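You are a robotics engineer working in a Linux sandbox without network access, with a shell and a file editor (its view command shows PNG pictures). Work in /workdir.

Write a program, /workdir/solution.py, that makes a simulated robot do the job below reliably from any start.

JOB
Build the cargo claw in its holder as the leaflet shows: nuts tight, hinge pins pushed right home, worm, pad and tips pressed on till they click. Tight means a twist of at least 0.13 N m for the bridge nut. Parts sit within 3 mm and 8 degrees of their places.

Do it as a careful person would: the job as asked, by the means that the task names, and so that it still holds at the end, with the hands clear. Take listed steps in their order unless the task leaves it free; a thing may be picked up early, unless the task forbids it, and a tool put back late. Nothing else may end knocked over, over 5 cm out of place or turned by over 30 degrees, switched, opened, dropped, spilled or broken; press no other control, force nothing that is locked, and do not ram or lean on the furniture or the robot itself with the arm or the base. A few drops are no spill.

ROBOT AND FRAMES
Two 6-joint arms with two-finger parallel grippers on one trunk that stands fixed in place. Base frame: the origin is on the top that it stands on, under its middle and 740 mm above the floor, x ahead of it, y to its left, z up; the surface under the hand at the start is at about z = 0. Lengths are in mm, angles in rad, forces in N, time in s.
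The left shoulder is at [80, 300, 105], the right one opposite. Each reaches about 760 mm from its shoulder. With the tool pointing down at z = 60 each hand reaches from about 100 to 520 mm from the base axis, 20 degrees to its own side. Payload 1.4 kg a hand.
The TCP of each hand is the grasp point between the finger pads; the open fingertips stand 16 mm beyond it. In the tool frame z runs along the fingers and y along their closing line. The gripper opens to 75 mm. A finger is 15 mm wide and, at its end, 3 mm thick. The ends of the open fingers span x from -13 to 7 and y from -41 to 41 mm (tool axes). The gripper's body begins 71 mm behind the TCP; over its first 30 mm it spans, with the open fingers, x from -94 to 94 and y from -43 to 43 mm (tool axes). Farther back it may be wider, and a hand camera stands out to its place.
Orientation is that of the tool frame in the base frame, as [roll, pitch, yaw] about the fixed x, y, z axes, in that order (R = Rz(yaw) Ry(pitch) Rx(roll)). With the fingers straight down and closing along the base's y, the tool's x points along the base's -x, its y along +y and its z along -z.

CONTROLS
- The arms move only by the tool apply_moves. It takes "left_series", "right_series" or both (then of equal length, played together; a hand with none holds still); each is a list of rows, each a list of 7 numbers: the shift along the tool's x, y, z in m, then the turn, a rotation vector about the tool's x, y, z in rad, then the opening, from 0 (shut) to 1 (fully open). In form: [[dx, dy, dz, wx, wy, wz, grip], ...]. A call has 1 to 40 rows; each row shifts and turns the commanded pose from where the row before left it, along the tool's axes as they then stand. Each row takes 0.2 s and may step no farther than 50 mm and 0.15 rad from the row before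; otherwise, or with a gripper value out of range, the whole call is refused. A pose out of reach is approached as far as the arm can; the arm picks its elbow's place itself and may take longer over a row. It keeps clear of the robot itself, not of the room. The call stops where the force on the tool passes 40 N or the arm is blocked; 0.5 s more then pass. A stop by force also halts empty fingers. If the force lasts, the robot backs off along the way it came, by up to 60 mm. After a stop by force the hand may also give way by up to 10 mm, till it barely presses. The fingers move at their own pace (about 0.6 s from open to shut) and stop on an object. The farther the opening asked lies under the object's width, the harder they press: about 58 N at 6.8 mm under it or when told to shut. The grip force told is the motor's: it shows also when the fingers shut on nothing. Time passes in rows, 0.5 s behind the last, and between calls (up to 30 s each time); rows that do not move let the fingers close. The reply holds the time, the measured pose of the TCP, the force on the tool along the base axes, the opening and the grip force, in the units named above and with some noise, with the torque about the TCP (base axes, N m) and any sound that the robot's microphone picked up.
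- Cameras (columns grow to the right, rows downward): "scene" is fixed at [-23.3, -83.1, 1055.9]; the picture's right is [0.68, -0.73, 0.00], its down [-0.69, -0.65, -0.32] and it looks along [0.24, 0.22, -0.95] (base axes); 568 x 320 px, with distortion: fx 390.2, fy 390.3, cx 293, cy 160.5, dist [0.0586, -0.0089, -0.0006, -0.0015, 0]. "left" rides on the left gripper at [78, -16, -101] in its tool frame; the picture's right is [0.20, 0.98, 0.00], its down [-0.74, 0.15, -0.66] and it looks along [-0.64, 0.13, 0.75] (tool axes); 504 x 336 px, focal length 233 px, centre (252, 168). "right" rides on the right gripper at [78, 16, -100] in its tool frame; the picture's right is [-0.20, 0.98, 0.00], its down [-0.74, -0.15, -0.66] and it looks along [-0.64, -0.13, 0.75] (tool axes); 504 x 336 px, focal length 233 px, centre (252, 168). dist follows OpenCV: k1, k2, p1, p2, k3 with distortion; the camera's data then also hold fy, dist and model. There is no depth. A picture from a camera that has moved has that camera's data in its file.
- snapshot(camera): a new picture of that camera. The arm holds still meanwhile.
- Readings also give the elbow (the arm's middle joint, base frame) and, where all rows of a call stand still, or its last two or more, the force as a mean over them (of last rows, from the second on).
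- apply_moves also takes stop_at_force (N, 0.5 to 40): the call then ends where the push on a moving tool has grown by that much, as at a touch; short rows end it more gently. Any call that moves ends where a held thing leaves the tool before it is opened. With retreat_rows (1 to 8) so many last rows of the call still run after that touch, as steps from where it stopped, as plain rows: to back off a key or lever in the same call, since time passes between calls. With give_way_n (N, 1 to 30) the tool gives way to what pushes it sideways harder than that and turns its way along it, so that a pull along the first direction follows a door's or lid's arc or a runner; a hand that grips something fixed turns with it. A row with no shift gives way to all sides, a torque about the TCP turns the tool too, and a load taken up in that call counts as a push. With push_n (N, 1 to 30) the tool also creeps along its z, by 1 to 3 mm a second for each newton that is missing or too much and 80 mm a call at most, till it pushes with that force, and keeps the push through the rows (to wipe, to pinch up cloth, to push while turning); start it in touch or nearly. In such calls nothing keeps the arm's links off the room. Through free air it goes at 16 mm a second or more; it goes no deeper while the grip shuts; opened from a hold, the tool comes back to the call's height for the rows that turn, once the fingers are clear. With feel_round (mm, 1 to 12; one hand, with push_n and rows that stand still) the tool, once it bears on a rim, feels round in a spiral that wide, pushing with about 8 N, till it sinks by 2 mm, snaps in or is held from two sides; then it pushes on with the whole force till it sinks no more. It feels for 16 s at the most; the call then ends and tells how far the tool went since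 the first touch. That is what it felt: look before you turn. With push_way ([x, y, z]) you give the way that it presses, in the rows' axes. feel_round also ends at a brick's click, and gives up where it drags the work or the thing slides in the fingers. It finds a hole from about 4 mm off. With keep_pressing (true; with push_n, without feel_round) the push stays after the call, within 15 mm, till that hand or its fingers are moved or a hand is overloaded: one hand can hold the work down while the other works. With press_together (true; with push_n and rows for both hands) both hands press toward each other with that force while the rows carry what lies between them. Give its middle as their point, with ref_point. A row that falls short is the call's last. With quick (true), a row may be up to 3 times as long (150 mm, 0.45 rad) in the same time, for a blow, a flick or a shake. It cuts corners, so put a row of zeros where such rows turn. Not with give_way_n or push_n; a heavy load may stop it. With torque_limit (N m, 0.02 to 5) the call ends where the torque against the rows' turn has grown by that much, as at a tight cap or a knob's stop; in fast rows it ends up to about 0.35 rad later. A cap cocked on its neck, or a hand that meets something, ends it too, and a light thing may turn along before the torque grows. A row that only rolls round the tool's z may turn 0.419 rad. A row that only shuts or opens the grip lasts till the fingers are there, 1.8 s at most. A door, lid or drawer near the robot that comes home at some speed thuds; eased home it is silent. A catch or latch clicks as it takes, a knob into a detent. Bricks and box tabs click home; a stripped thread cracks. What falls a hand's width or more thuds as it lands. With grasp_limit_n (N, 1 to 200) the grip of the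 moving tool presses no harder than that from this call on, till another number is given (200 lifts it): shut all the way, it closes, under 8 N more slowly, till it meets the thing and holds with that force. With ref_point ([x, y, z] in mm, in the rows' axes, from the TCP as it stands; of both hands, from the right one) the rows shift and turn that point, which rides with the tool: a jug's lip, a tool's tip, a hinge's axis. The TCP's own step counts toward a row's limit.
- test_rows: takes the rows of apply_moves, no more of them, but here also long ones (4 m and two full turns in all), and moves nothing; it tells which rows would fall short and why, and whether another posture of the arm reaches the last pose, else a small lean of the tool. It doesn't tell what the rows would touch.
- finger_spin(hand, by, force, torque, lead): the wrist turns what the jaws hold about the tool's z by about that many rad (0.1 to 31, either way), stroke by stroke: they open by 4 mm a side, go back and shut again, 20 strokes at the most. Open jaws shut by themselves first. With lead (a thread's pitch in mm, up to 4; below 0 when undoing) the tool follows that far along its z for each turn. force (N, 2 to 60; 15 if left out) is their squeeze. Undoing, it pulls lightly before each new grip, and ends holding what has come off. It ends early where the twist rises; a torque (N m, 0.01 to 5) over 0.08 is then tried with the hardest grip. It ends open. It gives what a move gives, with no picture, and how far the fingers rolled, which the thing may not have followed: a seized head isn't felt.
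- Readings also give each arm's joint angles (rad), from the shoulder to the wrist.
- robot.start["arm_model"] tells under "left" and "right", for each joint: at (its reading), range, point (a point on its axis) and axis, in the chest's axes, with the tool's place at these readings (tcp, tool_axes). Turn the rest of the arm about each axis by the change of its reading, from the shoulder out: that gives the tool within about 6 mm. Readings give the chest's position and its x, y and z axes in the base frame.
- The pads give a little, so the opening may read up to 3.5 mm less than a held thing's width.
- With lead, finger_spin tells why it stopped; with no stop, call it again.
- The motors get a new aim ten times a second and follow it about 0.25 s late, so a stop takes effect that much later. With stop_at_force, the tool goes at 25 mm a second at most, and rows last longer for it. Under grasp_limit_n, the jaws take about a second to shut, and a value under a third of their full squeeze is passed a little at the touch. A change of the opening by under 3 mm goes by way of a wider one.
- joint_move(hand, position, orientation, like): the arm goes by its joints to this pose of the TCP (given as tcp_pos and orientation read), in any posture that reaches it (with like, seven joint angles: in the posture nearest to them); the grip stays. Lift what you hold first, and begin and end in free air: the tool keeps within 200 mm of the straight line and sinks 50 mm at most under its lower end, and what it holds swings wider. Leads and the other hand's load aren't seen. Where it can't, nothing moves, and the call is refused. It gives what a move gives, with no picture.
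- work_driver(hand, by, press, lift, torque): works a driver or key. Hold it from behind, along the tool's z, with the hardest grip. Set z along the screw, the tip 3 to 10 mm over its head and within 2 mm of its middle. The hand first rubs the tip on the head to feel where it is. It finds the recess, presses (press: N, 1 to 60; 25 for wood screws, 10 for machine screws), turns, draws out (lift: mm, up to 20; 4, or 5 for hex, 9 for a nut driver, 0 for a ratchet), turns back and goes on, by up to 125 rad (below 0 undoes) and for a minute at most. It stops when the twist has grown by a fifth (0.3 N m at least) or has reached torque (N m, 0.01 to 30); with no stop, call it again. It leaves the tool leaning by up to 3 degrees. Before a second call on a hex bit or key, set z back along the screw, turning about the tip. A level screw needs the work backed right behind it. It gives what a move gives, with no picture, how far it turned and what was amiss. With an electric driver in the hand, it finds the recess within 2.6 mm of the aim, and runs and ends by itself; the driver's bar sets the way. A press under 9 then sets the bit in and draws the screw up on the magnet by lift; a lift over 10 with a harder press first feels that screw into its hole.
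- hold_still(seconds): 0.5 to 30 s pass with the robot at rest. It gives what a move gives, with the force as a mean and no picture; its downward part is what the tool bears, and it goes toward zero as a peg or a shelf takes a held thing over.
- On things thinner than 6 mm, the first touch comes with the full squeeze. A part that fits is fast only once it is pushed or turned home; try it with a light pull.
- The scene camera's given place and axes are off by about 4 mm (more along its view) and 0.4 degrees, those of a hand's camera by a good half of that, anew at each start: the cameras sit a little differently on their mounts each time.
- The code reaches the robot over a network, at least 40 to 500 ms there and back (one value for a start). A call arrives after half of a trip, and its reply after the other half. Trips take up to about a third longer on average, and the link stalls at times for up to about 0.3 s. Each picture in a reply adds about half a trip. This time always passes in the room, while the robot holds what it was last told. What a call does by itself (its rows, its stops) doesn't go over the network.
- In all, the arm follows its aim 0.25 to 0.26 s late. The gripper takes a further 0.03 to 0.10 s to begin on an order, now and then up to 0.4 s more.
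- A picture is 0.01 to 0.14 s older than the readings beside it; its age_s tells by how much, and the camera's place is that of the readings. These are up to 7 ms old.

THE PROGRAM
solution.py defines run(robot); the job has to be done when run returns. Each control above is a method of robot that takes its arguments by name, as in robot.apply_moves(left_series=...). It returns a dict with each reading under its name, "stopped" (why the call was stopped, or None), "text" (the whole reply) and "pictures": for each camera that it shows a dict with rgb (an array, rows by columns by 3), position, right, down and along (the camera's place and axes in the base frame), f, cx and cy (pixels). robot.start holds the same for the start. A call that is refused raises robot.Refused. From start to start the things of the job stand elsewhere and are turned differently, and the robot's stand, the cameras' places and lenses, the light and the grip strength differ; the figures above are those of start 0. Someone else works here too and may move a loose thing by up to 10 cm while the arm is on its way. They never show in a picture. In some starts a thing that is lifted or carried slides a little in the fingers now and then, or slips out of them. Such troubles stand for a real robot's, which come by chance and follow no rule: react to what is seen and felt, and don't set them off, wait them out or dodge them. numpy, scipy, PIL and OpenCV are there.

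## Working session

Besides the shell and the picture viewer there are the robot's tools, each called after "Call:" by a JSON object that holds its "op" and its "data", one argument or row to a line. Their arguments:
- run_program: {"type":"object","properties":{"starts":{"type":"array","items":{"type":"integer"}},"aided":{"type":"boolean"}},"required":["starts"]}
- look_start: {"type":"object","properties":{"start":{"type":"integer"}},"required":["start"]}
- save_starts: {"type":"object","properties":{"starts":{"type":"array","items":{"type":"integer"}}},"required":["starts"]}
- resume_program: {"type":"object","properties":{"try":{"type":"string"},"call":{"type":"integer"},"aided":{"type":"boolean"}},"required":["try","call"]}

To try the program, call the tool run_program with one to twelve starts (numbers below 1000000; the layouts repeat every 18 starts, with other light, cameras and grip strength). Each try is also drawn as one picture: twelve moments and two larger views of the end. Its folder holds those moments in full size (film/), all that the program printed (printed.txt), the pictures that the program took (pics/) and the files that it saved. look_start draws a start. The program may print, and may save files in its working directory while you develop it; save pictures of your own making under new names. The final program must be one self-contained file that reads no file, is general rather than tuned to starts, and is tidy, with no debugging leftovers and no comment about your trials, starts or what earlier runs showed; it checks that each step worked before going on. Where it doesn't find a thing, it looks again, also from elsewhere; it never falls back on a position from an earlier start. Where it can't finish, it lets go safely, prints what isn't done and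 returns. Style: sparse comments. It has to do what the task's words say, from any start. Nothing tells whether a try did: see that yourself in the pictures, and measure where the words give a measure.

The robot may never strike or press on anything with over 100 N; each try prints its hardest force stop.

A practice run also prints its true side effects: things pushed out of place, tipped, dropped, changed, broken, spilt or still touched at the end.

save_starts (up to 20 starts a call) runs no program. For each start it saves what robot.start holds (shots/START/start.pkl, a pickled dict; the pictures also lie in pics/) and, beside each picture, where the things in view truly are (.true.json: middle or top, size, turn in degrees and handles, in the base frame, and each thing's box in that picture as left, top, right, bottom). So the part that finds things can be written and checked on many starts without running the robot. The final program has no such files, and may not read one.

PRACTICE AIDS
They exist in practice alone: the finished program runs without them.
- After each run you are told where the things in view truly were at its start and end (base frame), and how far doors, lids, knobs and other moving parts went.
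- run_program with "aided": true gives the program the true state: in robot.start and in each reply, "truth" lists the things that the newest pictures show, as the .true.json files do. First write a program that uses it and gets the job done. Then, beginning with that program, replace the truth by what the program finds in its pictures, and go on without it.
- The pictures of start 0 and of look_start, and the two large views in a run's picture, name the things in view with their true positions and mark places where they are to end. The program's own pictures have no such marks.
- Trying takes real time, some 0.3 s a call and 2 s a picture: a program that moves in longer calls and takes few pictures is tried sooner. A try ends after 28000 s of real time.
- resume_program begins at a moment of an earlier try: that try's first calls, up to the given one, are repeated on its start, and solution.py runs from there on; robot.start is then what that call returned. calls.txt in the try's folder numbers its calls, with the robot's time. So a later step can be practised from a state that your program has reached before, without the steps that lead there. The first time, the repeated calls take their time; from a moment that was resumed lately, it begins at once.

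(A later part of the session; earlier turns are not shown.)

```bash
cd /workdir; wc -l src/*.py; cat src/a_math.py src/b_solid.py
```

```text
   113 src/a_math.py
   171 src/b_solid.py
   193 src/c_fit.py
   407 src/d_arm.py
   132 src/e_parts.py
   254 src/f_world.py
    77 src/g_space.py
   168 src/h_bench.py
   150 src/i_plan.py
   320 src/j_hand.py
   183 src/k_job.py
  2168 total
import itertools
import re
from collections import namedtuple
from functools import cached_property

import cv2
import numpy as np
from numpy.linalg import inv, norm
from scipy.sparse.csgraph import dijkstra
from scipy.spatial import ConvexHull
from scipy.spatial.transform import Rotation

cv2.setNumThreads(1)
rad = np.radians
UP = np.array([0.0, 0.0, 1.0])


# ---------------------------------------------------------------- frames

def skew(v):
    return np.array([[0, -v[2], v[1]], [v[2], 0, -v[0]], [-v[1], v[0], 0]], float)


def rot(v):
    t = norm(v)
    if t < 1e-12:
        return np.eye(3)
    K = skew(np.asarray(v) / t)
    return np.eye(3) + np.sin(t) * K + (1 - np.cos(t)) * K @ K


def rotvec(R):
    w = np.array([R[2, 1] - R[1, 2], R[0, 2] - R[2, 0], R[1, 0] - R[0, 1]]) / 2
    s, c = norm(w), (R[0, 0] + R[1, 1] + R[2, 2] - 1) / 2
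    if c < -0.95:
        return Rotation.from_matrix(R).as_rotvec()
    return w if s < 1e-9 else w * np.arctan2(s, c) / s


def frame(R, p=(0, 0, 0)):
    T = np.zeros(np.broadcast_shapes(np.shape(R)[:-2], np.shape(p)[:-1]) + (4, 4))
    T[..., :3, :3], T[..., :3, 3], T[..., 3, 3] = R, p, 1
    return T


def shift(x=0, y=0, z=0):
    return frame(np.eye(3), (x, y, z))


def spin(axis, a):
    """Rotations about a coordinate axis, for one angle or many."""
    R, i, j = np.zeros(np.shape(a) + (3, 3)), (axis + 1) % 3, (axis + 2) % 3
    R[..., axis, axis] = 1
    R[..., i, i] = R[..., j, j] = np.cos(a)
    R[..., j, i], R[..., i, j] = np.sin(a), -np.sin(a)
    return R


def turn_x(deg):
    return frame(spin(0, rad(deg)))


def turn_y(deg):
    return frame(spin(1, rad(deg)))


def turn_z(deg):
    return frame(spin(2, rad(deg)))


def moved(T, d):
    return frame(T[..., :3, :3], T[..., :3, 3] + d)


def apply(T, X):
    X = np.asarray(X, float)
    return X @ np.swapaxes(T[..., :3, :3], -1, -2) + (T[..., :3, 3] if X.ndim == 1 else T[..., None, :3, 3])


def twist(x):
    return frame(rot(x[3:]), x[:3])


def untwist(T):
    return np.concatenate([T[:3, 3], rotvec(T[:3, :3])])


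def adjoint(T):
    A = np.zeros((6, 6))
    A[:3, :3] = A[3:, 3:] = T[:3, :3]
    A[:3, 3:] = skew(T[:3, 3]) @ T[:3, :3]
    return A


def spread(mm, deg):
    """Covariance of a pose from its spreads along and about its own axes."""
    return np.diag(np.r_[np.ones(3) * mm, rad(np.ones(3) * deg)] ** 2)


def yaw_of(T):
    return np.degrees(np.arctan2(T[1, 0], T[0, 0]))


def wrap(deg, period=360):
    return (deg + period / 2) % period - period / 2


def unit(v):
    return np.asarray(v, float) / max(norm(v), 1e-12)


def angle(a, b):
    return np.degrees(np.arccos(np.clip(unit(a) @ unit(b), -1, 1)))
# ---------------------------------------------------------------- shapes made of convex solids

# Mean and spread of each tint in log brightness, red over blue and green over both, with the table as reference.
TINTS = {
    "table": ((4.92, -0.24, 0.024), (0.17, 0.035, 0.015)), "dark": ((4.05, -0.12, 0), (0.33, 0.08, 0.04)),
    "light": ((5.15, -0.04, 0.01), (0.25, 0.06, 0.02)), "blue": ((4.5, -0.95, -0.02), (0.4, 0.28, 0.07)),
    "purple": ((4.25, -0.43, -0.33), (0.3, 0.12, 0.13)), "red": ((4.4, 0.8, -0.35), (0.25, 0.25, 0.08)),
    "orange": ((4.55, 1.2, 0.12), (0.4, 0.35, 0.1)), "brass": ((4.65, 0.55, 0.07), (0.35, 0.13, 0.05)),
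    "wood": ((4.75, 0.3, 0.06), (0.2, 0.08, 0.025)), "other": ((4.6, 0.3, 0.3), (0.6, 0.9, 0.5)),
}
# Typical colour of each material, whether its brightness can be relied on, and the tints that it may show.
MATERIALS = {
    "table": ((118, 138, 153), 1, "table"), "plate": ((165, 163, 163), 0, "light"), "grey": ((72, 73, 76), 1, "dark"),
    "black": ((42, 42, 43), 1, "dark"), "hole": ((22, 22, 24), 1, "dark blue brass"), "jaw": ((48, 48, 48), 1, "dark"),
    "steel": ((170, 172, 175), 0, "light table"), "post": ((95, 98, 103), 0, "dark light"),
    "brass": ((130, 100, 50), 0, "brass wood"), "red": ((140, 38, 32), 1, "red"),
    "orange": ((170, 82, 14), 1, "orange"), "blue": ((45, 85, 160), 1, "blue"),
    "purple": ((75, 35, 115), 1, "purple"), "cream": ((160, 155, 140), 0, "light"),
    "white": ((160, 159, 153), 0, "light"), "wood": ((140, 112, 75), 0, "wood brass"),
    "bright": ((215, 215, 215), 1, "light"), "mirror": ((130, 145, 158), 0, "table light dark"),
}
MATERIAL = {name: k for k, name in enumerate(MATERIALS)}
CHANNELS = np.array([[1 / 3, 1 / 3, 1 / 3], [0.6, 0, -0.6], [-0.35, 0.7, -0.35]], np.float32)
COLOUR = np.array([colour for colour, _, _ in MATERIALS.values()]) @ CHANNELS.T
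STEADY = np.array([steady for _, steady, _ in MATERIALS.values()], bool)


def tint_set(names):
    return np.array([tint in names.split() for tint in TINTS])


SHOWS = np.array([tint_set(names) for _, _, names in MATERIALS.values()])


def loft(*layers):
    """Vertices of a convex solid from (outline, height) layers."""
    return np.vstack([np.c_[outline, np.full(len(outline), z)] for outline, z in layers])


def circle(r, x=0, y=0, n=24):
    a = np.arange(n) * 2 * np.pi / n
    return np.c_[x + 1.003 * r * np.cos(a), y + 1.003 * r * np.sin(a)]


def rect(x0, x1, y0, y1, r=0):
    if not r:
        return np.array([[x0, y0], [x1, y0], [x1, y1], [x0, y1]], float)
    corners = ((x1 - r, y1 - r), (x0 + r, y1 - r), (x0 + r, y0 + r), (x1 - r, y0 + r))
    return np.array([[x + r * np.cos(a), y + r * np.sin(a)] for k, (x, y) in enumerate(corners)
                     for a in rad(90 * k + np.linspace(0, 90, 5))])


def box(x0, x1, y0, y1, z0, z1, r=0):
    return loft((rect(x0, x1, y0, y1, r), z0), (rect(x0, x1, y0, y1, r), z1))


def rod(r, z0, z1, x=0, y=0):
    return loft((circle(r, x, y), z0), (circle(r, x, y), z1))


def slab(outline, y0, y1):
    """An outline in the x-z plane, drawn out along y."""
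    return loft((np.array(outline, float), y0), (np.array(outline, float), y1))[:, [0, 2, 1]]


def placed(T, solids):
    return [(apply(T, V), material) for V, material in solids]


class Shape:
    """A union of convex solids, with the edges that a camera can see of it."""

    def __init__(self, solids):
        self.solids = solids
        self.V = np.vstack([V for V, _ in solids])
        self.material = np.array([MATERIAL[m] for _, m in solids])
        planes, ends, normals, owner, first = [], [], [], [], 0
        for k, (V, _) in enumerate(solids):
            hull = ConvexHull(V)
            eq = hull.equations
            planes.append(eq[np.unique(eq.round(4) + 0.0, axis=0, return_index=True)[1]])
            for a, b in zip(*np.nonzero(hull.neighbors > np.arange(len(eq))[:, None])):
                pair = eq[[a, hull.neighbors[a, b]], :3]
                if pair[0] @ pair[1] < 0.99999:
                    ends.append(np.delete(hull.simplices[a], b) + first)
                    normals.append(pair)
                    owner.append(k)
            first += len(V)
        self.ends, self.normals, self.owner = np.array(ends), np.array(normals), np.array(owner)
        self.sharp = (self.normals[:, 0] * self.normals[:, 1]).sum(1) < 0.88
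        self.count = np.array([len(p) for p in planes])
        self.first = np.cumsum(self.count) - self.count
        self.planes = np.vstack(planes)
        self.low = np.array([V.min(0) for V, _ in solids])
        self.high = np.array([V.max(0) for V, _ in solids])
        self.middle = (self.low + self.high) / 2
        self.radius = norm(self.high - self.low, axis=1) / 2

    def _faces_of(self, body):
        n = self.count[body]
        starts = np.cumsum(n) - n
        return np.arange(n.sum()) + np.repeat(self.first[body] - starts, n), n, starts

    def cast(self, T, rays):
        """Depth, solid and normal of the first hits of camera rays; T places the shape in the camera."""
        eye, D = -T[:3, :3].T @ T[:3, 3], rays @ T[:3, :3]
        C = self.middle - eye
        reach = np.sqrt(np.maximum((C * C).sum(1) - self.radius ** 2, 0))
        reach[reach == 0] = -np.inf
        ray, body = np.nonzero((D / norm(D, axis=1)[:, None]) @ C.T > reach)
        depth, solid, normal = np.full(len(D), np.inf), np.zeros(len(D), int), np.zeros((len(D), 3))
        if not len(ray):
            return depth, solid, normal
        face, n, starts = self._faces_of(body)
        slope = np.einsum("ij,ij->i", self.planes[face, :3], np.repeat(D[ray], n, axis=0)) + 1e-12
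        t = -(self.planes[:, :3] @ eye + self.planes[:, 3])[face] / slope
        enter = np.where(slope < 0, t, -np.inf)
        near = np.maximum.reduceat(enter, starts)
        far = np.minimum.reduceat(np.where(slope > 0, t, np.inf), starts)
        entry = np.maximum.reduceat(np.where(enter == np.repeat(near, n), face, 0), starts)
        hit = np.flatnonzero((near < far) & (near > 5))
        hit = hit[np.argsort(-near[hit])]
        depth[ray[hit]], solid[ray[hit]] = near[hit], body[hit]
        normal[ray[hit]] = self.planes[entry[hit], :3] @ T[:3, :3].T
        return depth, solid, normal

    def distance(self, X, limit=20.0):
        """Least signed distance of points from the shape (never overestimated), up to limit."""
        X = X[((X > self.low.min(0) - limit) & (X < self.high.max(0) + limit)).all(1)]
        outside = np.maximum(np.maximum(self.low - X[:, None], X[:, None] - self.high), 0)
        outside = np.sqrt((outside * outside).sum(2))
        point, body = np.nonzero(outside < limit)
        if not len(point):
            return limit
        face, n, starts = self._faces_of(body)
        d = np.einsum("ij,ij->i", self.planes[face, :3], np.repeat(X[point], n, axis=0)) + self.planes[face, 3]
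        d = np.maximum.reduceat(d, starts)
        return min(limit, np.where(d > 0, np.maximum(d, outside[point, body]), d).min())

    def edge_points(self, T, focal, step):
        """Edge numbers and fractions of points about step pixels apart on edges that face the camera."""
        eye = -T[:3, :3].T @ T[:3, 3]
        A, B = self.V[self.ends[:, 0]], self.V[self.ends[:, 1]]
        front = np.einsum("ekj,ej->ek", self.normals, eye - A) > 0
        edge = np.flatnonzero((front[:, 0] != front[:, 1]) | (front[:, 0] & self.sharp))
        view = (A[edge] + B[edge]) / 2 - eye
        length = focal * norm(np.cross(B[edge] - A[edge], view), axis=1) / (view * view).sum(1)
        n = np.floor(np.minimum(length / step, 200) + edge * 0.618 % 1).astype(int)
        k = np.arange(n.sum()) - np.repeat(np.cumsum(n) - n, n)
        return np.repeat(edge, n), (k + 0.5) / np.repeat(n, n)


def lathe(*layers, x=0, y=0):
    """A convex body of revolution from (radius, height) pairs."""
    return loft(*[(circle(r, x, y), z) for r, z in layers])


def square(half):
    return rect(-half, half, -half, half)


def surface(solids, step):
    """Points about step apart on the surfaces of solids."""
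    points = [V for V, _ in solids]
    for V, _ in solids:
        for a, b, c in V[ConvexHull(V).simplices]:
            n = int(1.5 * max(norm(a - b), norm(b - c), norm(c - a)) / step) + 1
            i, j = np.triu_indices(n + 1)
            points.append(a + np.outer(i / n, b - a) + np.outer(1 - j / n, c - a))
    X = np.vstack(points)
    return X[np.unique(np.round(X / step), axis=0, return_index=True)[1]]
```

```bash
cd /workdir; cat src/c_fit.py src/d_arm.py
```

```text
# ---------------------------------------------------------------- fitting shapes to pictures

class Picture:
    """One picture of a hand camera, with its colour gradients."""

    def __init__(self, data):
        self.rgb = np.asarray(data["rgb"], np.uint8)
        self.f = float(data["f"])
        self.centre = np.array([data["cx"], data["cy"]], float) - 0.5
        self.size = np.array(self.rgb.shape[1::-1])
        self.smooth = cv2.GaussianBlur(self.rgb.astype(np.float32) @ CHANNELS.T, (0, 0), 0.6)
        gain = (110 / (cv2.blur(self.smooth[..., 0], (9, 9)) + 30))[..., None] ** 0.6 / 32
        self.gx = cv2.Scharr(self.smooth, -1, 1, 0) * gain
        self.gy = cv2.Scharr(self.smooth, -1, 0, 1) * gain
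        self.floor = max(1.2, 1.6 * float(np.median(norm(self.gx[::3, ::3], axis=2))))

    def project(self, X):
        return self.f * X[..., :2] / np.maximum(X[..., 2:], 1e-3) + self.centre

    def rays(self, uv):
        return np.concatenate([(uv - self.centre) / self.f, np.ones(np.shape(uv)[:-1] + (1,))], -1)

    def inside(self, uv, margin=3):
        return ((uv > margin) & (uv < self.size - 1 - margin)).all(-1)

    @cached_property
    def direction_maps(self):
        """Evidence of an edge across each of eight directions."""
        xx, xy, yy = (np.einsum("ijk,ijk->ij", *pair) for pair in itertools.combinations_with_replacement((self.gx, self.gy), 2))
        turns = np.arange(8, dtype=np.float32) * np.float32(np.pi / 4)
        across = [np.sqrt(abs(xx + yy + (xx - yy) * np.cos(a) + 2 * xy * np.sin(a)) / 2) for a in turns]
        excess = [np.maximum(across[k] - across[k - 4] - 0.5 * self.floor, 0) for k in range(8)]
        return [cv2.GaussianBlur(s / (s + 5), (0, 0), 1.0) for s in excess]

    @cached_property
    def tints(self):
        """The tint number of each pixel. The table is the bluest of the large light areas."""
        rgb = cv2.GaussianBlur(self.rgb.astype(np.float32), (0, 0), 0.7)
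        sample = rgb[::4, ::4][rgb[::4, ::4, 1] > min(75, rgb[::4, ::4, 1].mean())] + 1
        warmth = np.log(sample[:, 0] / sample[:, 2])
        mode = np.percentile(warmth, 8, method="nearest")
        for _ in range(3):
            near = abs(warmth - mode) < 0.05
            mode = warmth[near].mean()
        rgb *= np.float32(MATERIALS["table"][0] / np.median(sample[near], axis=0))
        r, g, b = cv2.split(np.log(rgb + 12))
        traits = (r + g + b) / 3, r - b, g - (r + b) / 2
        return np.argmin([np.log(1 + sum(((t - m) / s) ** 2 for t, m, s in zip(traits, mean, sd)) / 5)
                          + float(np.log(sd).sum()) / 4 for mean, sd in TINTS.values()], axis=0)

    def window(self, X, most=900):
        """An even grid of pixels over some points and their surroundings."""
        uv = self.project(X)
        rim = 4 + 0.1 * np.ptp(uv, axis=0).max()
        low, high = (np.clip(end, 0, self.size).astype(int) for end in (uv.min(0) - rim, uv.max(0) + rim + 1))
        step = int(np.sqrt(np.prod(high - low) / most)) + 1
        return np.moveaxis(np.mgrid[low[0]:high[0]:step, low[1]:high[1]:step], 0, -1)


def grown(mask, by):
    """A mask widened by so many pixels, or narrowed if by is below zero."""
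    change = cv2.dilate if by > 0 else cv2.erode
    return change(mask.astype(np.uint8), np.ones((2 * abs(by) + 1,) * 2, np.uint8)) > 0


def first_hits(items, rays):
    """Depth, item number, solid, material and normal of what camera rays meet among (shape, pose) items."""
    n = len(rays)
    depth, item, solid = np.full(n, np.inf), np.full(n, -1), np.zeros(n, int)
    material, normal = np.zeros(n, int), np.zeros((n, 3))
    for k, (shape, T) in enumerate(items):
        d, s, nrm = shape.cast(T, rays)
        m = d < depth
        depth[m], item[m], solid[m], material[m], normal[m] = d[m], k, s[m], shape.material[s[m]], nrm[m]
    return depth, item, solid, material, normal


class Outline:
    """The visible edge points of a shape at a pose, and the edges that the picture has near them."""

    def __init__(self, pic, shape, T, others=(), step=2.5):
        self.pic = pic
        edge, t = shape.edge_points(T, pic.f, step)
        A, B = shape.V[shape.ends[edge, 0]], shape.V[shape.ends[edge, 1]]
        X = A + (B - A) * t[:, None]
        P = apply(T, X)
        uv = pic.project(P)
        d = pic.project(apply(T, X + (B - A) * 0.01)) - uv
        n = np.c_[-d[:, 1], d[:, 0]] / (norm(d, axis=1)[:, None] + 1e-12)
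        keep = np.flatnonzero(pic.inside(uv) & (P[:, 2] > 20))
        edge, t, X, P, uv, n = (a[keep] for a in (edge, t, X, P, uv, n))
        hits = first_hits([(shape, T), *others], pic.rays(np.vstack([uv - 0.5 * n, uv + 0.5 * n])))
        depth, item, solid, material, normal = (a.reshape(2, len(uv), *a.shape[1:]) for a in hits)
        z = P[:, 2]
        own = (item == 0) & (solid == shape.owner[edge]) & (depth < z * 1.04)
        hidden = ((depth < z * 0.985) & ~own).any(0)
        depth = np.minimum(depth, 1e4)
        crease = (normal[0] * normal[1]).sum(1) < 0.85
        differs = material[0] != material[1]
        seen = own.any(0) & ~hidden & (differs | crease | (abs(depth[0] - depth[1]) > 0.05 * z))
        self.edge, self.t, self.X, self.uv, self.n = (a[seen] for a in (edge, t, X, uv, n))
        material = material[:, seen]
        self.rim = (item[0] != item[1])[seen]
        self.weight = np.where(differs[seen], 1.0, 0.6)
        self.change = COLOUR[material[1]] - COLOUR[material[0]]
        sure = np.where(STEADY[material].all(0), 25, 75)
        self.change[abs(self.change[:, 0]) < sure, 0] = 0
        self.change[norm(self.change, axis=1) < 18] = 0

    def __len__(self):
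        return len(self.X)

    def best_shifts(self, reach, count=1):
        """Whole-pixel shifts that lay the outline best on the picture's edges, with their scores."""
        maps, total = self.pic.direction_maps, np.zeros((2 * reach + 1,) * 2, np.float32)
        maps = [cv2.copyMakeBorder(m, *[reach] * 4, cv2.BORDER_CONSTANT, value=0.1) for m in maps]
        way = np.round(np.arctan2(self.n[:, 1], self.n[:, 0]) * 8 / np.pi).astype(int) % 8
        for (u, v), k, w in zip(np.round(self.uv).astype(int), way, self.weight):
            total += np.float32(w) * maps[k][v:v + 2 * reach + 1, u:u + 2 * reach + 1]
        peaks = np.argwhere(total >= cv2.dilate(total, np.ones((7, 7), np.uint8)))
        peaks = peaks[np.argsort(-total[peaks[:, 0], peaks[:, 1]])[:count]]
        return [(np.array([u, v]) - reach, total[v, u] / self.weight.sum()) for v, u in peaks]

    def search(self, reach):
        """Finds the edge candidates along each normal."""
        pic, s = self.pic, np.arange(-reach, reach + 0.1, 0.5)
        at = (self.uv[:, None] + self.n[:, None] * s[None, :, None]).astype(np.float32)
        gx, gy = (cv2.remap(g, at, None, cv2.INTER_CUBIC, borderMode=cv2.BORDER_CONSTANT) for g in (pic.gx, pic.gy))
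        nx, ny = self.n[:, :1, None], self.n[:, 1:, None]
        g = gx * nx + gy * ny
        size, stray = norm(g, axis=2), norm(gy * nx - gx * ny, axis=2)
        e = self.change / (norm(self.change, axis=1)[:, None] + 1e-9)
        g[self.change[:, 0] == 0, :, 0] *= 0.25
        agree = np.einsum("ijk,ik->ij", g, e) / (norm(g, axis=2) + 1e-9)
        gate = np.where(self.change.any(1)[:, None], np.clip((agree + 0.3) / 0.7, 0.03, 1), 1)
        left, mid, right = size[:, :-2], size[:, 1:-1], size[:, 2:]
        strength = np.maximum(mid - 0.8 * stray[:, 1:-1] - 0.7 * pic.floor, 0)
        strength = strength / (strength + 4) * gate[:, 1:-1] * ((mid >= left) & (mid > right))
        offset = s[1:-1] + 0.25 * (left - right) / np.minimum(left - 2 * mid + right, -1e-6)
        top = np.argsort(-strength, axis=1)[:, :4]
        self.strength = np.take_along_axis(strength, top, 1)
        self.offset = np.clip(np.take_along_axis(offset, top, 1), -reach, reach)

    def match(self, T, sigma):
        """Residuals, their weights and their derivatives by a twist of the shape."""
        P = apply(T, self.X)
        gap = self.offset - ((self.pic.project(P) - self.uv) * self.n).sum(1)[:, None]
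        like = self.strength * np.exp(-0.5 * (gap / sigma) ** 2)
        share = like / (like.sum(1)[:, None] + 0.12)
        w = share.sum(1)
        residual = (share * gap).sum(1) / (w + 1e-9)
        g = np.c_[self.n, -(self.n * P[:, :2]).sum(1) / P[:, 2]] * (self.pic.f / P[:, 2:]) @ T[:3, :3]
        return residual, w * self.weight, np.c_[g, np.cross(self.X, g)]


class Fit:
    """A shape's pose in the camera, refined from a prior (T0, cov) by the picture's edges."""

    def __init__(self, pic, shape, T0, cov, others=(), start=None, rounds=(3.0, 1.5), step=2.5, noise=0.8):
        prior = inv(cov)
        self.T = T0 if start is None else start
        self.score, self.count, self.info, self.surprise = 0.0, 0, np.zeros((6, 6)), 0.0
        for wide in rounds:
            line = self.line = Outline(pic, shape, self.T, others, step)
            if len(line) < 6:
                self.score = 0.0
                return
            line.search(2 * wide + 1)
            for sigma in np.geomspace(wide, max(0.7, wide / 2.5), 6):
                r, w, J = line.match(self.T, sigma)
                self.info = J.T @ (J * w[:, None]) / noise ** 2
                pull = J.T @ (w * r) / noise ** 2 - prior @ untwist(inv(T0) @ self.T)
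                self.T = self.T @ twist(np.linalg.solve(self.info + prior, pull))
            self.residual, self.w, _ = line.match(self.T, 0.7)
            self.score, self.count = self.w.sum() / line.weight.sum(), len(line)
        off = untwist(inv(T0) @ self.T)
        self.surprise = float(np.sqrt(off @ prior @ off))
        self.cov = inv(self.info + prior)


def search_fit(pic, shape, T0, cov, others=(), reach=20, tries=2, step=2.5):
    """Like Fit, but first slides the outline over the picture by up to reach pixels."""
    line = Outline(pic, shape, T0, others, 1.6 * step)
    if len(line) < 6:
        return Fit(pic, shape, T0, cov, others, step=step)
    line.search(2)
    J = line.match(T0, 1)[2]
    gain = np.linalg.solve(J.T @ J + inv(cov), J.T @ line.n)
    fits, shifts = [], line.best_shifts(int(reach), tries)
    for d, score in shifts:
        if score > 0.8 * shifts[0][1]:
            fits.append(Fit(pic, shape, T0, cov, others, T0 @ twist(gain @ d), (4.0, 2.5, 1.3), step))
    return max(fits, key=lambda f: f.score - 0.01 * f.surprise)
# ---------------------------------------------------------------- the arms

class Setback(Exception):
    """A step went wrong in a way that a fresh look and another try may mend."""


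class Belief:
    """Mean and covariance of all the small unknowns: the arms' errors and the poses of things."""

    def __init__(self):
        self.x, self.P = np.zeros(0), np.zeros((0, 0))

    def add(self, mean, sd):
        first = len(self.x)
        self.x = np.r_[self.x, np.ones(6) * mean]
        self.P = np.pad(self.P, (0, 6))
        self.P[first:, first:] = np.diag((np.ones(6) * sd) ** 2)
        return slice(first, first + 6)

    def reset(self, block, cov):
        self.x[block] = self.P[block] = self.P[:, block] = 0
        self.P[block, block] = cov

    def fade(self, block, keep, sd):
        self.x[block] *= keep
        self.P[block] *= keep
        self.P[:, block] *= keep
        self.P[block, block] += np.diag(sd ** 2) * (1 - keep ** 2)

    def loosen(self, block, cov):
        self.P[block, block] += cov

    def tie(self, block, H):
        """Adds H @ x to a block."""
        F = np.eye(len(self.x))
        F[block] += H
        self.x, self.P = F @ self.x, F @ self.P @ F.T

    def learn(self, h, change, sd):
        """Takes in one reading, which puts h @ x higher by change."""
        gain = self.P @ h / (h @ self.P @ h + sd ** 2)
        self.x += gain * change
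        self.P -= np.outer(gain, h @ self.P)

    def absorb(self, H, before, change, after):
        """Takes in that H @ x has moved by change and its covariance has shrunk from before to after."""
        K = np.linalg.solve(before, H @ self.P).T
        self.x += K @ change
        self.P -= K @ (before - after) @ K.T
        self.P = (self.P + self.P.T) / 2


class Linkage:
    """An arm's kinematics. Its angles are heading, shoulder, elbow, wrist pitch, wrist tilt and roll."""

    def __init__(self, model, chest):
        real = [i for i, (low, high) in enumerate(model["range"]) if high > low]
        at, span, P, A = (np.array(model[k], float)[real] for k in ("at", "range", "point", "axis"))
        P += chest
        tool = frame(Rotation.from_matrix(np.array(model["tool_axes"]).T).as_matrix(), np.add(model["tcp"], chest))
        wrist = P[5] + unit(A[5]) * ((P[4] - P[5]) @ unit(A[5]))
        ahead = np.cross(A[1], UP)
        self.base = P[0] * [1, 1, 0]
        plane = (np.array([P[1], P[2], P[3], wrist]) - self.base) @ np.array([ahead, UP]).T
        self.shoulder, self.lengths = plane[0], norm(np.diff(plane, axis=0), axis=1)
        self.wrist = apply(inv(tool), wrist)
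        now = self.solve(tool)
        signs = np.sign((self.chain(now)[2] * A).sum(1))
        self.limits = np.sort(now[:, None] + signs[:, None] * (span - at[:, None]))
        self.limits[2, 0] = 0.12

    def points(self, q):
        """Shoulder, elbow, wrist pitch joint and wrist, for one set of angles or many."""
        pitch = np.cumsum(q[..., 1:4], axis=-1)
        steps = np.stack([np.sin(pitch), np.cos(pitch)], -1) * self.lengths[:, None]
        r, z = np.moveaxis(self.shoulder + np.cumsum(np.insert(steps, 0, 0, axis=-2), axis=-2), -1, 0)
        return self.base + np.stack([r * np.cos(q[..., :1]), r * np.sin(q[..., :1]), z], -1)

    def pose(self, q):
        R = spin(2, q[..., 0]) @ spin(1, q[..., 1:4].sum(-1)) @ spin(0, q[..., 4]) @ spin(2, q[..., 5])
        return frame(R, self.points(q)[..., 3, :] - R @ self.wrist)

    def chain(self, q):
        """The tool's pose, and a point and the axis of each joint."""
        T, P, M = self.pose(q), self.points(q), spin(2, q[0]) @ spin(1, q[1:4].sum())
        return T, np.vstack([self.base, P, P[3]]), np.array([UP, M[:, 1], M[:, 1], M[:, 1], M[:, 0], T[:3, 2]])

    def solve(self, T):
        """Angles for one or many tool poses; nan where the arm is too short."""
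        R = T[..., :3, :3]
        W = T[..., :3, 3] + R @ self.wrist - self.base
        heading = np.arctan2(W[..., 1], W[..., 0])
        c, s = np.cos(heading)[..., None], np.sin(heading)[..., None]
        ahead, side = c * R[..., 0, :] + s * R[..., 1, :], c * R[..., 1, :] - s * R[..., 0, :]
        pitch = np.arctan2(ahead[..., 2], R[..., 2, 2]) % (2 * np.pi)
        r = np.hypot(W[..., 0], W[..., 1]) - self.shoulder[0] - self.lengths[2] * np.sin(pitch)
        z = W[..., 2] - self.shoulder[1] - self.lengths[2] * np.cos(pitch)
        a, b = self.lengths[:2]
        bend = (r * r + z * z - a * a - b * b) / (2 * a * b)
        elbow = np.arccos(np.where(abs(bend) < 1, bend, np.nan))
        shoulder = np.arctan2(r, z) - np.arctan2(b * np.sin(elbow), a + b * np.cos(elbow))
< truncated lines 295-326 >
...000
    FLEX = np.array([1, 1.35, 2, 6, 14, 10]) / 1000
    FRICTION = np.array([[5.5, 4.5, 18, 13, 11, 10], [4.7, 8.5, 10, 13, 10, 9]]) / 1000
    FRICTION_PER_LOAD = np.array([[0, 2.3, 0, 0, 0, 0], [0, 1.2, 0, 0, 0, 0]]) / 1000
    SCATTER = np.array([1.5, 2.4, 2.6, 1.9, 1.6, 2]) / 1000
    JITTER = 0.0007
    HOME = shift(338, 0, 115) @ turn_y(180)
    STIFFNESS = np.array([80, 80, 80, 10, 10, 10])
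    WIDEST = 75.0

    def __init__(self, robot, name, belief):
        self.robot, self.name, self.belief = robot, name, belief
        self.link = Linkage(robot.start["arm_model"][name], np.array(robot.start["chest position"], float))
        self.offset = belief.add(np.array([0, 0, 10, 14, 0, 0]) / 1000, np.array([25, 12, 15, 30, 32, 30]) / 1000)
        self.play = belief.add(np.array([-3, -1, -0.5, -1.5, -2, -3]) / 1000, np.array([1, 0.7, 0.7, 1.5, 1.5, 2]) / 1000)
        self.sag = belief.add(np.array([0, 0.3, 0, 6, 14, 0]) / 1000, np.array([0, 0.7, 0.9, 2, 4, 0]) / 1000)
        self.drift, self.flex, self.strain = belief.add(0, self.DRIFT), belief.add(0, self.FLEX / 2), np.zeros(6)
        self.jitter = belief.add(0, self.JITTER)
        self.stand = belief.add(0, np.array([1, 1, 1.5, 0.004, 0.005, 0.001]))
        self.mount = belief.add(0, np.array([1.8, 1.8, 3, 0.005, 0.005, 0.005]))
        self.way, self.q, self.held = np.zeros(6), self.link.solve(moved(self.HOME, self.link.base)), None
        # The readings are zeroed at the home pose: there the joints' errors leave the TCP in place.
        T, G = self.place()
        G[:, self.stand] = G[:, self.drift] = G[:, self.jitter] = 0
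        belief.tie(self.stand, np.vstack([skew(T[:3, 3]) @ G[3:] - G[:3], 0 * G[3:]]))
        self.q, self.trim = None, np.zeros((2, 6))
        self.read(robot.start)
        self.aim, self.opening, self.clicks, self.refuge = self.q.copy(), self.width, 0, None
        self.lens = inv(self.link.pose(self.q)) @ camera_pose(robot.start["pictures"][name])

    def read(self, reply):
        get = lambda key: np.array(reply[f"{self.name}_{key}"], float)
        self.note(frame(Rotation.from_euler("xyz", get("orientation")).as_matrix(), get("tcp_pos")))
        self.width, self.force, self.moment = float(get("grip_width")), get("contact_force"), get("moment")
        self.squeeze, self.clock = float(get("finger_force")), reply["clock"]
        strain = self.jacobian(self.tool()[:3, 3]).T @ np.r_[self.force / 1000, self.moment] * np.clip(norm(self.force) / 1.5 - 1.6, 0, 1)
        self.belief.fade(self.flex, np.exp(-norm(strain - self.strain)), self.FLEX / 2)
        self.strain = strain

    def note(self, T):
        q = self.link.solve(T)
        if self.q is not None:
            self.way = np.clip(self.way + (q - self.q) * (abs(q - self.q) > 0.002) / 0.004, -1, 1)
            self.belief.fade(self.drift, np.exp(-norm(q - self.q) / 0.5), self.DRIFT)
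            self.belief.fade(self.jitter, np.exp(-norm(q - self.q) / 0.001), np.full(6, self.JITTER))
        self.q = q

    def bend(self, q):
        """How far the links stand from the readings q when the tool touches nothing."""
        x = self.belief.x
        return x[self.offset] + x[self.drift] + x[self.jitter] + x[self.play] * self.way + x[self.sag] * self.link.load(q)

    def true_angles(self):
        return self.q + self.bend(self.q) + (self.FLEX + self.belief.x[self.flex]) * self.strain

    def footing(self):
        return shift(*self.link.base) @ twist(self.belief.x[self.stand]) @ shift(*-self.link.base)

    def tool(self, q=None):
        return self.footing() @ self.link.pose(self.true_angles() if q is None else q + self.bend(q))

    def joints_for(self, T):
        """The readings at which the tool truly has the pose, or the poses, T."""
        q = self.link.solve(inv(self.footing()) @ T)
        return q - self.bend(q)

    def lens_pose(self):
        return self.lens @ twist(self.belief.x[self.mount])

    def place(self):
        """The tool's pose, and its world twist per change of the belief."""
        T, P, A = self.link.chain(self.true_angles())
        J, G = np.vstack([np.cross(P, A).T, A.T]), np.zeros((6, len(self.belief.x)))
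        G[:, self.offset] = G[:, self.drift] = G[:, self.jitter] = J
        G[:, self.play], G[:, self.sag] = J * self.way, J * self.link.load(self.q)
        G[:, self.flex] = J * self.strain
        G[:, self.stand] = adjoint(shift(*self.link.base))
        return self.footing() @ T, G

    def camera(self):
        T, G = self.place()
        C = T @ self.lens_pose()
        G[:, self.mount] = adjoint(C)
        return C, G

    def jacobian(self, point):
        """Shift of a point that rides with the tool, and turn of the tool, per turn of each joint."""
        _, P, A = self.link.chain(self.true_angles())
        return np.vstack([np.cross(A, apply(inv(self.footing()), point) - P).T, A.T])

    def hear(self, reply):
        self.clicks += bool(re.search("heard:.*(snap|click)", reply.get("text", "")))
        if notes(reply.get("text", "")): log("    NOTE", self.name, notes(reply["text"]))  #dev
        return reply

    def snapshot(self):
        data = self.hear(self.robot.snapshot(camera=self.name))["pictures"][self.name]
        T = camera_pose(data) @ inv(self.lens)
        since = untwist(inv(self.link.pose(self.q)) @ T)
        if norm(since[:3]) > 1.3 or norm(since[3:]) > 0.005:
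            log("    crept", since * [1, 1, 1, 1000, 1000, 1000])  #dev
            self.note(T)
        return Picture(data)

    def play_rows(self, rows, **options):
        reply = self.hear(self.robot.apply_moves(**{self.name + "_series": rows}, **options))
        self.read(reply)
        return not reply["stopped"] and "out of reach" not in reply["text"]

    def sync(self):
        """Makes the commanded pose known again, by setting it to where the arm stands."""
        self.aim, T = self.within_limits(self.q), self.link.pose(self.within_limits(self.q))
        try:
            self.read(self.hear(self.robot.joint_move(hand=self.name, position=T[:3, 3].tolist(),
                                                      orientation=Rotation.from_matrix(T[:3, :3]).as_euler("xyz").tolist())))
        except self.robot.Refused:
            log("    SYNC refused")  #dev
            pass

    def rows(self, aims, opening):
        poses = self.link.pose(np.array([self.aim, *aims]))
        steps = [untwist(inv(a) @ b) for a, b in zip(poses, poses[1:])]
        return [[*(s[:3] / 1000).tolist(), *s[3:].tolist(), float(np.clip(opening / self.WIDEST, 0, 1))] for s in steps]

    def spaced(self, aims):
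        """The aims, with more between them where a row would be too long."""
        out = []
        for a, b in zip([self.aim, *aims], aims):
            step = untwist(inv(self.link.pose(a)) @ self.link.pose(b))
            n = int(max(norm(step[:3]) / 44, norm(step[3:]) / 0.147)) + 1
            out += [a + (b - a) * k / n for k in range(1, n + 1)]
        return out

    def send(self, aims, opening=None, **options):
        """Plays commanded angles as rows. Tells whether all of them ran."""
        self.opening = self.opening if opening is None else opening
        aims = self.spaced(aims)
        for first in range(0, len(aims), 40):
            part = aims[first:first + 40]
            if not self.play_rows(self.rows(part, self.opening), **options):
                self.sync()
                return False
            self.aim = part[-1]
        return True

    def admits(self, T):
        """Whether the robot's own guard lets the tool come down to T, with some room for the aim's lead."""
        q = self.within_limits(self.joints_for(moved(T, 13 * unit((self.link.base - T[:3, 3]) * [1, 1, 0]))))
        above = np.r_[q[0], -0.2, 1.1, 1.6, q[4:]]
        rows = self.rows([*np.linspace(self.aim, above, 7)[1:], *np.linspace(above, q, 7)[1:]], self.opening)
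        short = re.search(r"fall short: row ([\d, ]+)", self.robot.test_rows(**{self.name + "_series": rows})["text"])
        return not short or str(len(rows)) not in re.findall(r"\d+", short[1])

    def lead(self, change, q):
        """How far the aim must run ahead, against friction, for the joints to move by change at the angles q."""
        back, forth = (self.FRICTION[k] + self.trim[k] + self.FRICTION_PER_LOAD[k] * self.link.load(q) for k in (0, 1))
        return np.where(change > 0, forth, back) * np.tanh(change / 0.002)

    def within_limits(self, q):
        return np.clip(q, self.link.limits[:, 0] + 0.004, self.link.limits[:, 1] - 0.004)

    def resample(self, path, speed):
        """Angles along a path from here, one a row, at about speed mm/s and easing out."""
        dense = [self.q]
        for q in path:
            n = int(abs(q - dense[-1]).max() / 0.04) + 1
            dense += list(dense[-1] + (q - dense[-1]) * np.arange(1, n + 1)[:, None] / n)
        poses = self.link.pose(np.array(dense))
        steps = [untwist(inv(a) @ b) for a, b in zip(poses, poses[1:])]
        time = np.cumsum([0] + [max(norm(s[:3]) / speed, norm(s[3:]) / min(0.62, speed / 150)) + 1e-6 for s in steps])
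        n = int(time[-1] / 0.2 + 0.8) + 1
        pace = np.minimum(np.minimum(np.arange(1, n + 1), np.arange(n, 0, -1)) / 1.7, 1)
        at = np.cumsum(pace) / pace.sum() * time[-1]
        return np.array([np.interp(at, time, joint) for joint in np.transpose(dense)]).T

    def follow(self, path, speed=190, opening=None, rest=1):
        """Moves through a list of angles, as they will be read."""
        path = self.resample(path, speed)
        aims = list(self.within_limits(path + self.lead(np.diff(np.vstack([self.q, path]), axis=0), path)))
        if not self.send(aims + aims[-1:] * rest, opening):
            return False
        if rest and norm(self.force) < 2.5 and abs(self.aim - self.q).max() > 0.055:
            log("    DESYNC", (self.aim - self.q) * 1000, self.force)  #dev
            self.sync()
        return True

    def line(self, goal, start=None):
        """Angles along a straight line to a true tool pose."""
        start = self.tool() if start is None else start
        step = untwist(inv(start) @ goal)
        n = int(norm(step[:3]) / 15 + norm(step[3:]) / 0.1) + 1
        return self.joints_for(np.array([start @ twist(step * k / n) for k in range(1, n + 1)]))

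    def wait(self, rows=1, opening=None):
        return self.send([self.aim] * rows, opening)

    def shut(self, newtons=200):
        self.opening = 0
        self.play_rows(self.rows([self.aim] * 2, 0), grasp_limit_n=newtons)

    def strain_for(self, q, force, point, torque=0):
        """How far the aim must lie past the angles q for a point that rides with the tool to bear on something."""
        T, P, A = self.link.chain(q)
        return (np.cross(A, apply(T, point) - P) @ force / 1000 + A @ UP * torque) * (1 / self.STIFFNESS + self.FLEX)

    def push(self, force, point, rows=3):
        """Presses with a force at a point that rides with the tool and bears on something."""
        q = self.joints_for(self.tool())
        change = self.strain_for(q, force, point)
        aim = self.within_limits(q + change + self.lead(change / 10, q))
        return self.send([self.aim + (aim - self.aim) * k / rows for k in range(1, rows + 1)] + [aim])

    def sweep(self, poses, force, point, **options):
        """Goes through true tool poses, one a row, while pressing with a force."""
        Q = self.joints_for(poses)
        aims = Q + self.lead(np.diff(np.vstack([self.q, Q]), axis=0), Q) + [self.strain_for(q, force, point) for q in Q]
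        return self.send([*self.within_limits(aims), self.within_limits(aims[-1])], **options)

    def relax(self):
        """Takes the load off the tool."""
        q = self.joints_for(self.tool())
        aim = self.within_limits(q + 0.5 * self.lead(q - self.q, q))
        return self.send([(self.aim + aim) / 2, aim])

    def error(self, goal, point):
        """The shift of a point that rides with the tool, and the turn, that lead to a tool pose."""
        T = self.tool()
        return np.r_[apply(goal, point) - apply(T, point), rotvec(goal[:3, :3] @ T[:3, :3].T)]

    def choose(self, goal, point, weight):
        """The turns toward a tool pose of those joints that will get there most exactly."""
        error, J = weight @ self.error(goal, point), weight @ self.jacobian(apply(self.tool(), point))
        scatter, best = (J * J).sum(0) * self.SCATTER ** 2, (np.inf, None)
        for chosen in itertools.product((0, 1), repeat=6):
            part = J * chosen
            change = np.linalg.solve(part.T @ part + 25 * np.eye(6), part.T @ error)
            cost = norm(error - J @ change) ** 2 + 0.8 * scatter @ chosen
            if any(chosen) and cost < best[0] and self.link.room(self.q + change) > 0.005:
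                best = cost, change
        if best[1] is None:
            raise Setback("the arm cannot get there")
        return best[1]

    def creep(self, change, preload=0):
        """Turns some joints slowly. The others are held, against as much of a preload as their friction bears."""
        start = self.joints_for(self.tool())
        held = np.clip(preload, 0.6 * self.lead(-np.ones(6), start), 0.6 * self.lead(np.ones(6), start))
        lead, n = np.where(change == 0, held, self.lead(np.sign(change), start)), 2 + int(abs(change).max() / 0.02)
        aims = [start + 0.7 * lead] + [start + lead + change * min(k / n, 1) for k in range(1, n + 2)]
        if not self.send(list(self.within_limits(np.array(aims)))):
            raise Setback("the arm cannot get there")
        return self.q - start

    def nudge(self, goal, point, weight):
        """One correction toward a tool pose; what it falls short by tells of the joints' friction."""
        change, free = self.choose(goal, point, weight), norm(self.force) < 3
        went = self.creep(change)
        if free and norm(self.force) < 3:
            self.trim[(change > 0) * 1, range(6)] += 0.4 * np.clip((change - went) * np.sign(change), -0.005, 0.005)
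            self.trim = np.clip(0.98 * self.trim, -0.003, 0.006)
        log("      nudge", (change * 1000).round(1), (went * 1000).round(1))  #dev

    def settle(self, goal, point, weight, tries=3):
        for _ in range(tries):
            if norm(weight @ self.error(goal, point)) > 1:
                self.nudge(goal, point, weight)

    def advance(self, way, point, mm):
        """Moves a point that rides with the tool a short way, by few joints. Returns how far it went."""
        T = self.tool()
        change = self.choose(moved(T, 3 * way), point, leeway(way, 0.5, 0.5, 1.5, 1.5))
        change *= mm / max(way @ self.jacobian(apply(T, point))[:3] @ change, 1.5)
        went = self.creep(change, self.strain_for(self.q, 3 * way, point))
        log("      advance", (change * 1000).round(1), (went * 1000).round(1))  #dev
        return way @ (apply(self.tool(), point) - apply(T, point))
```

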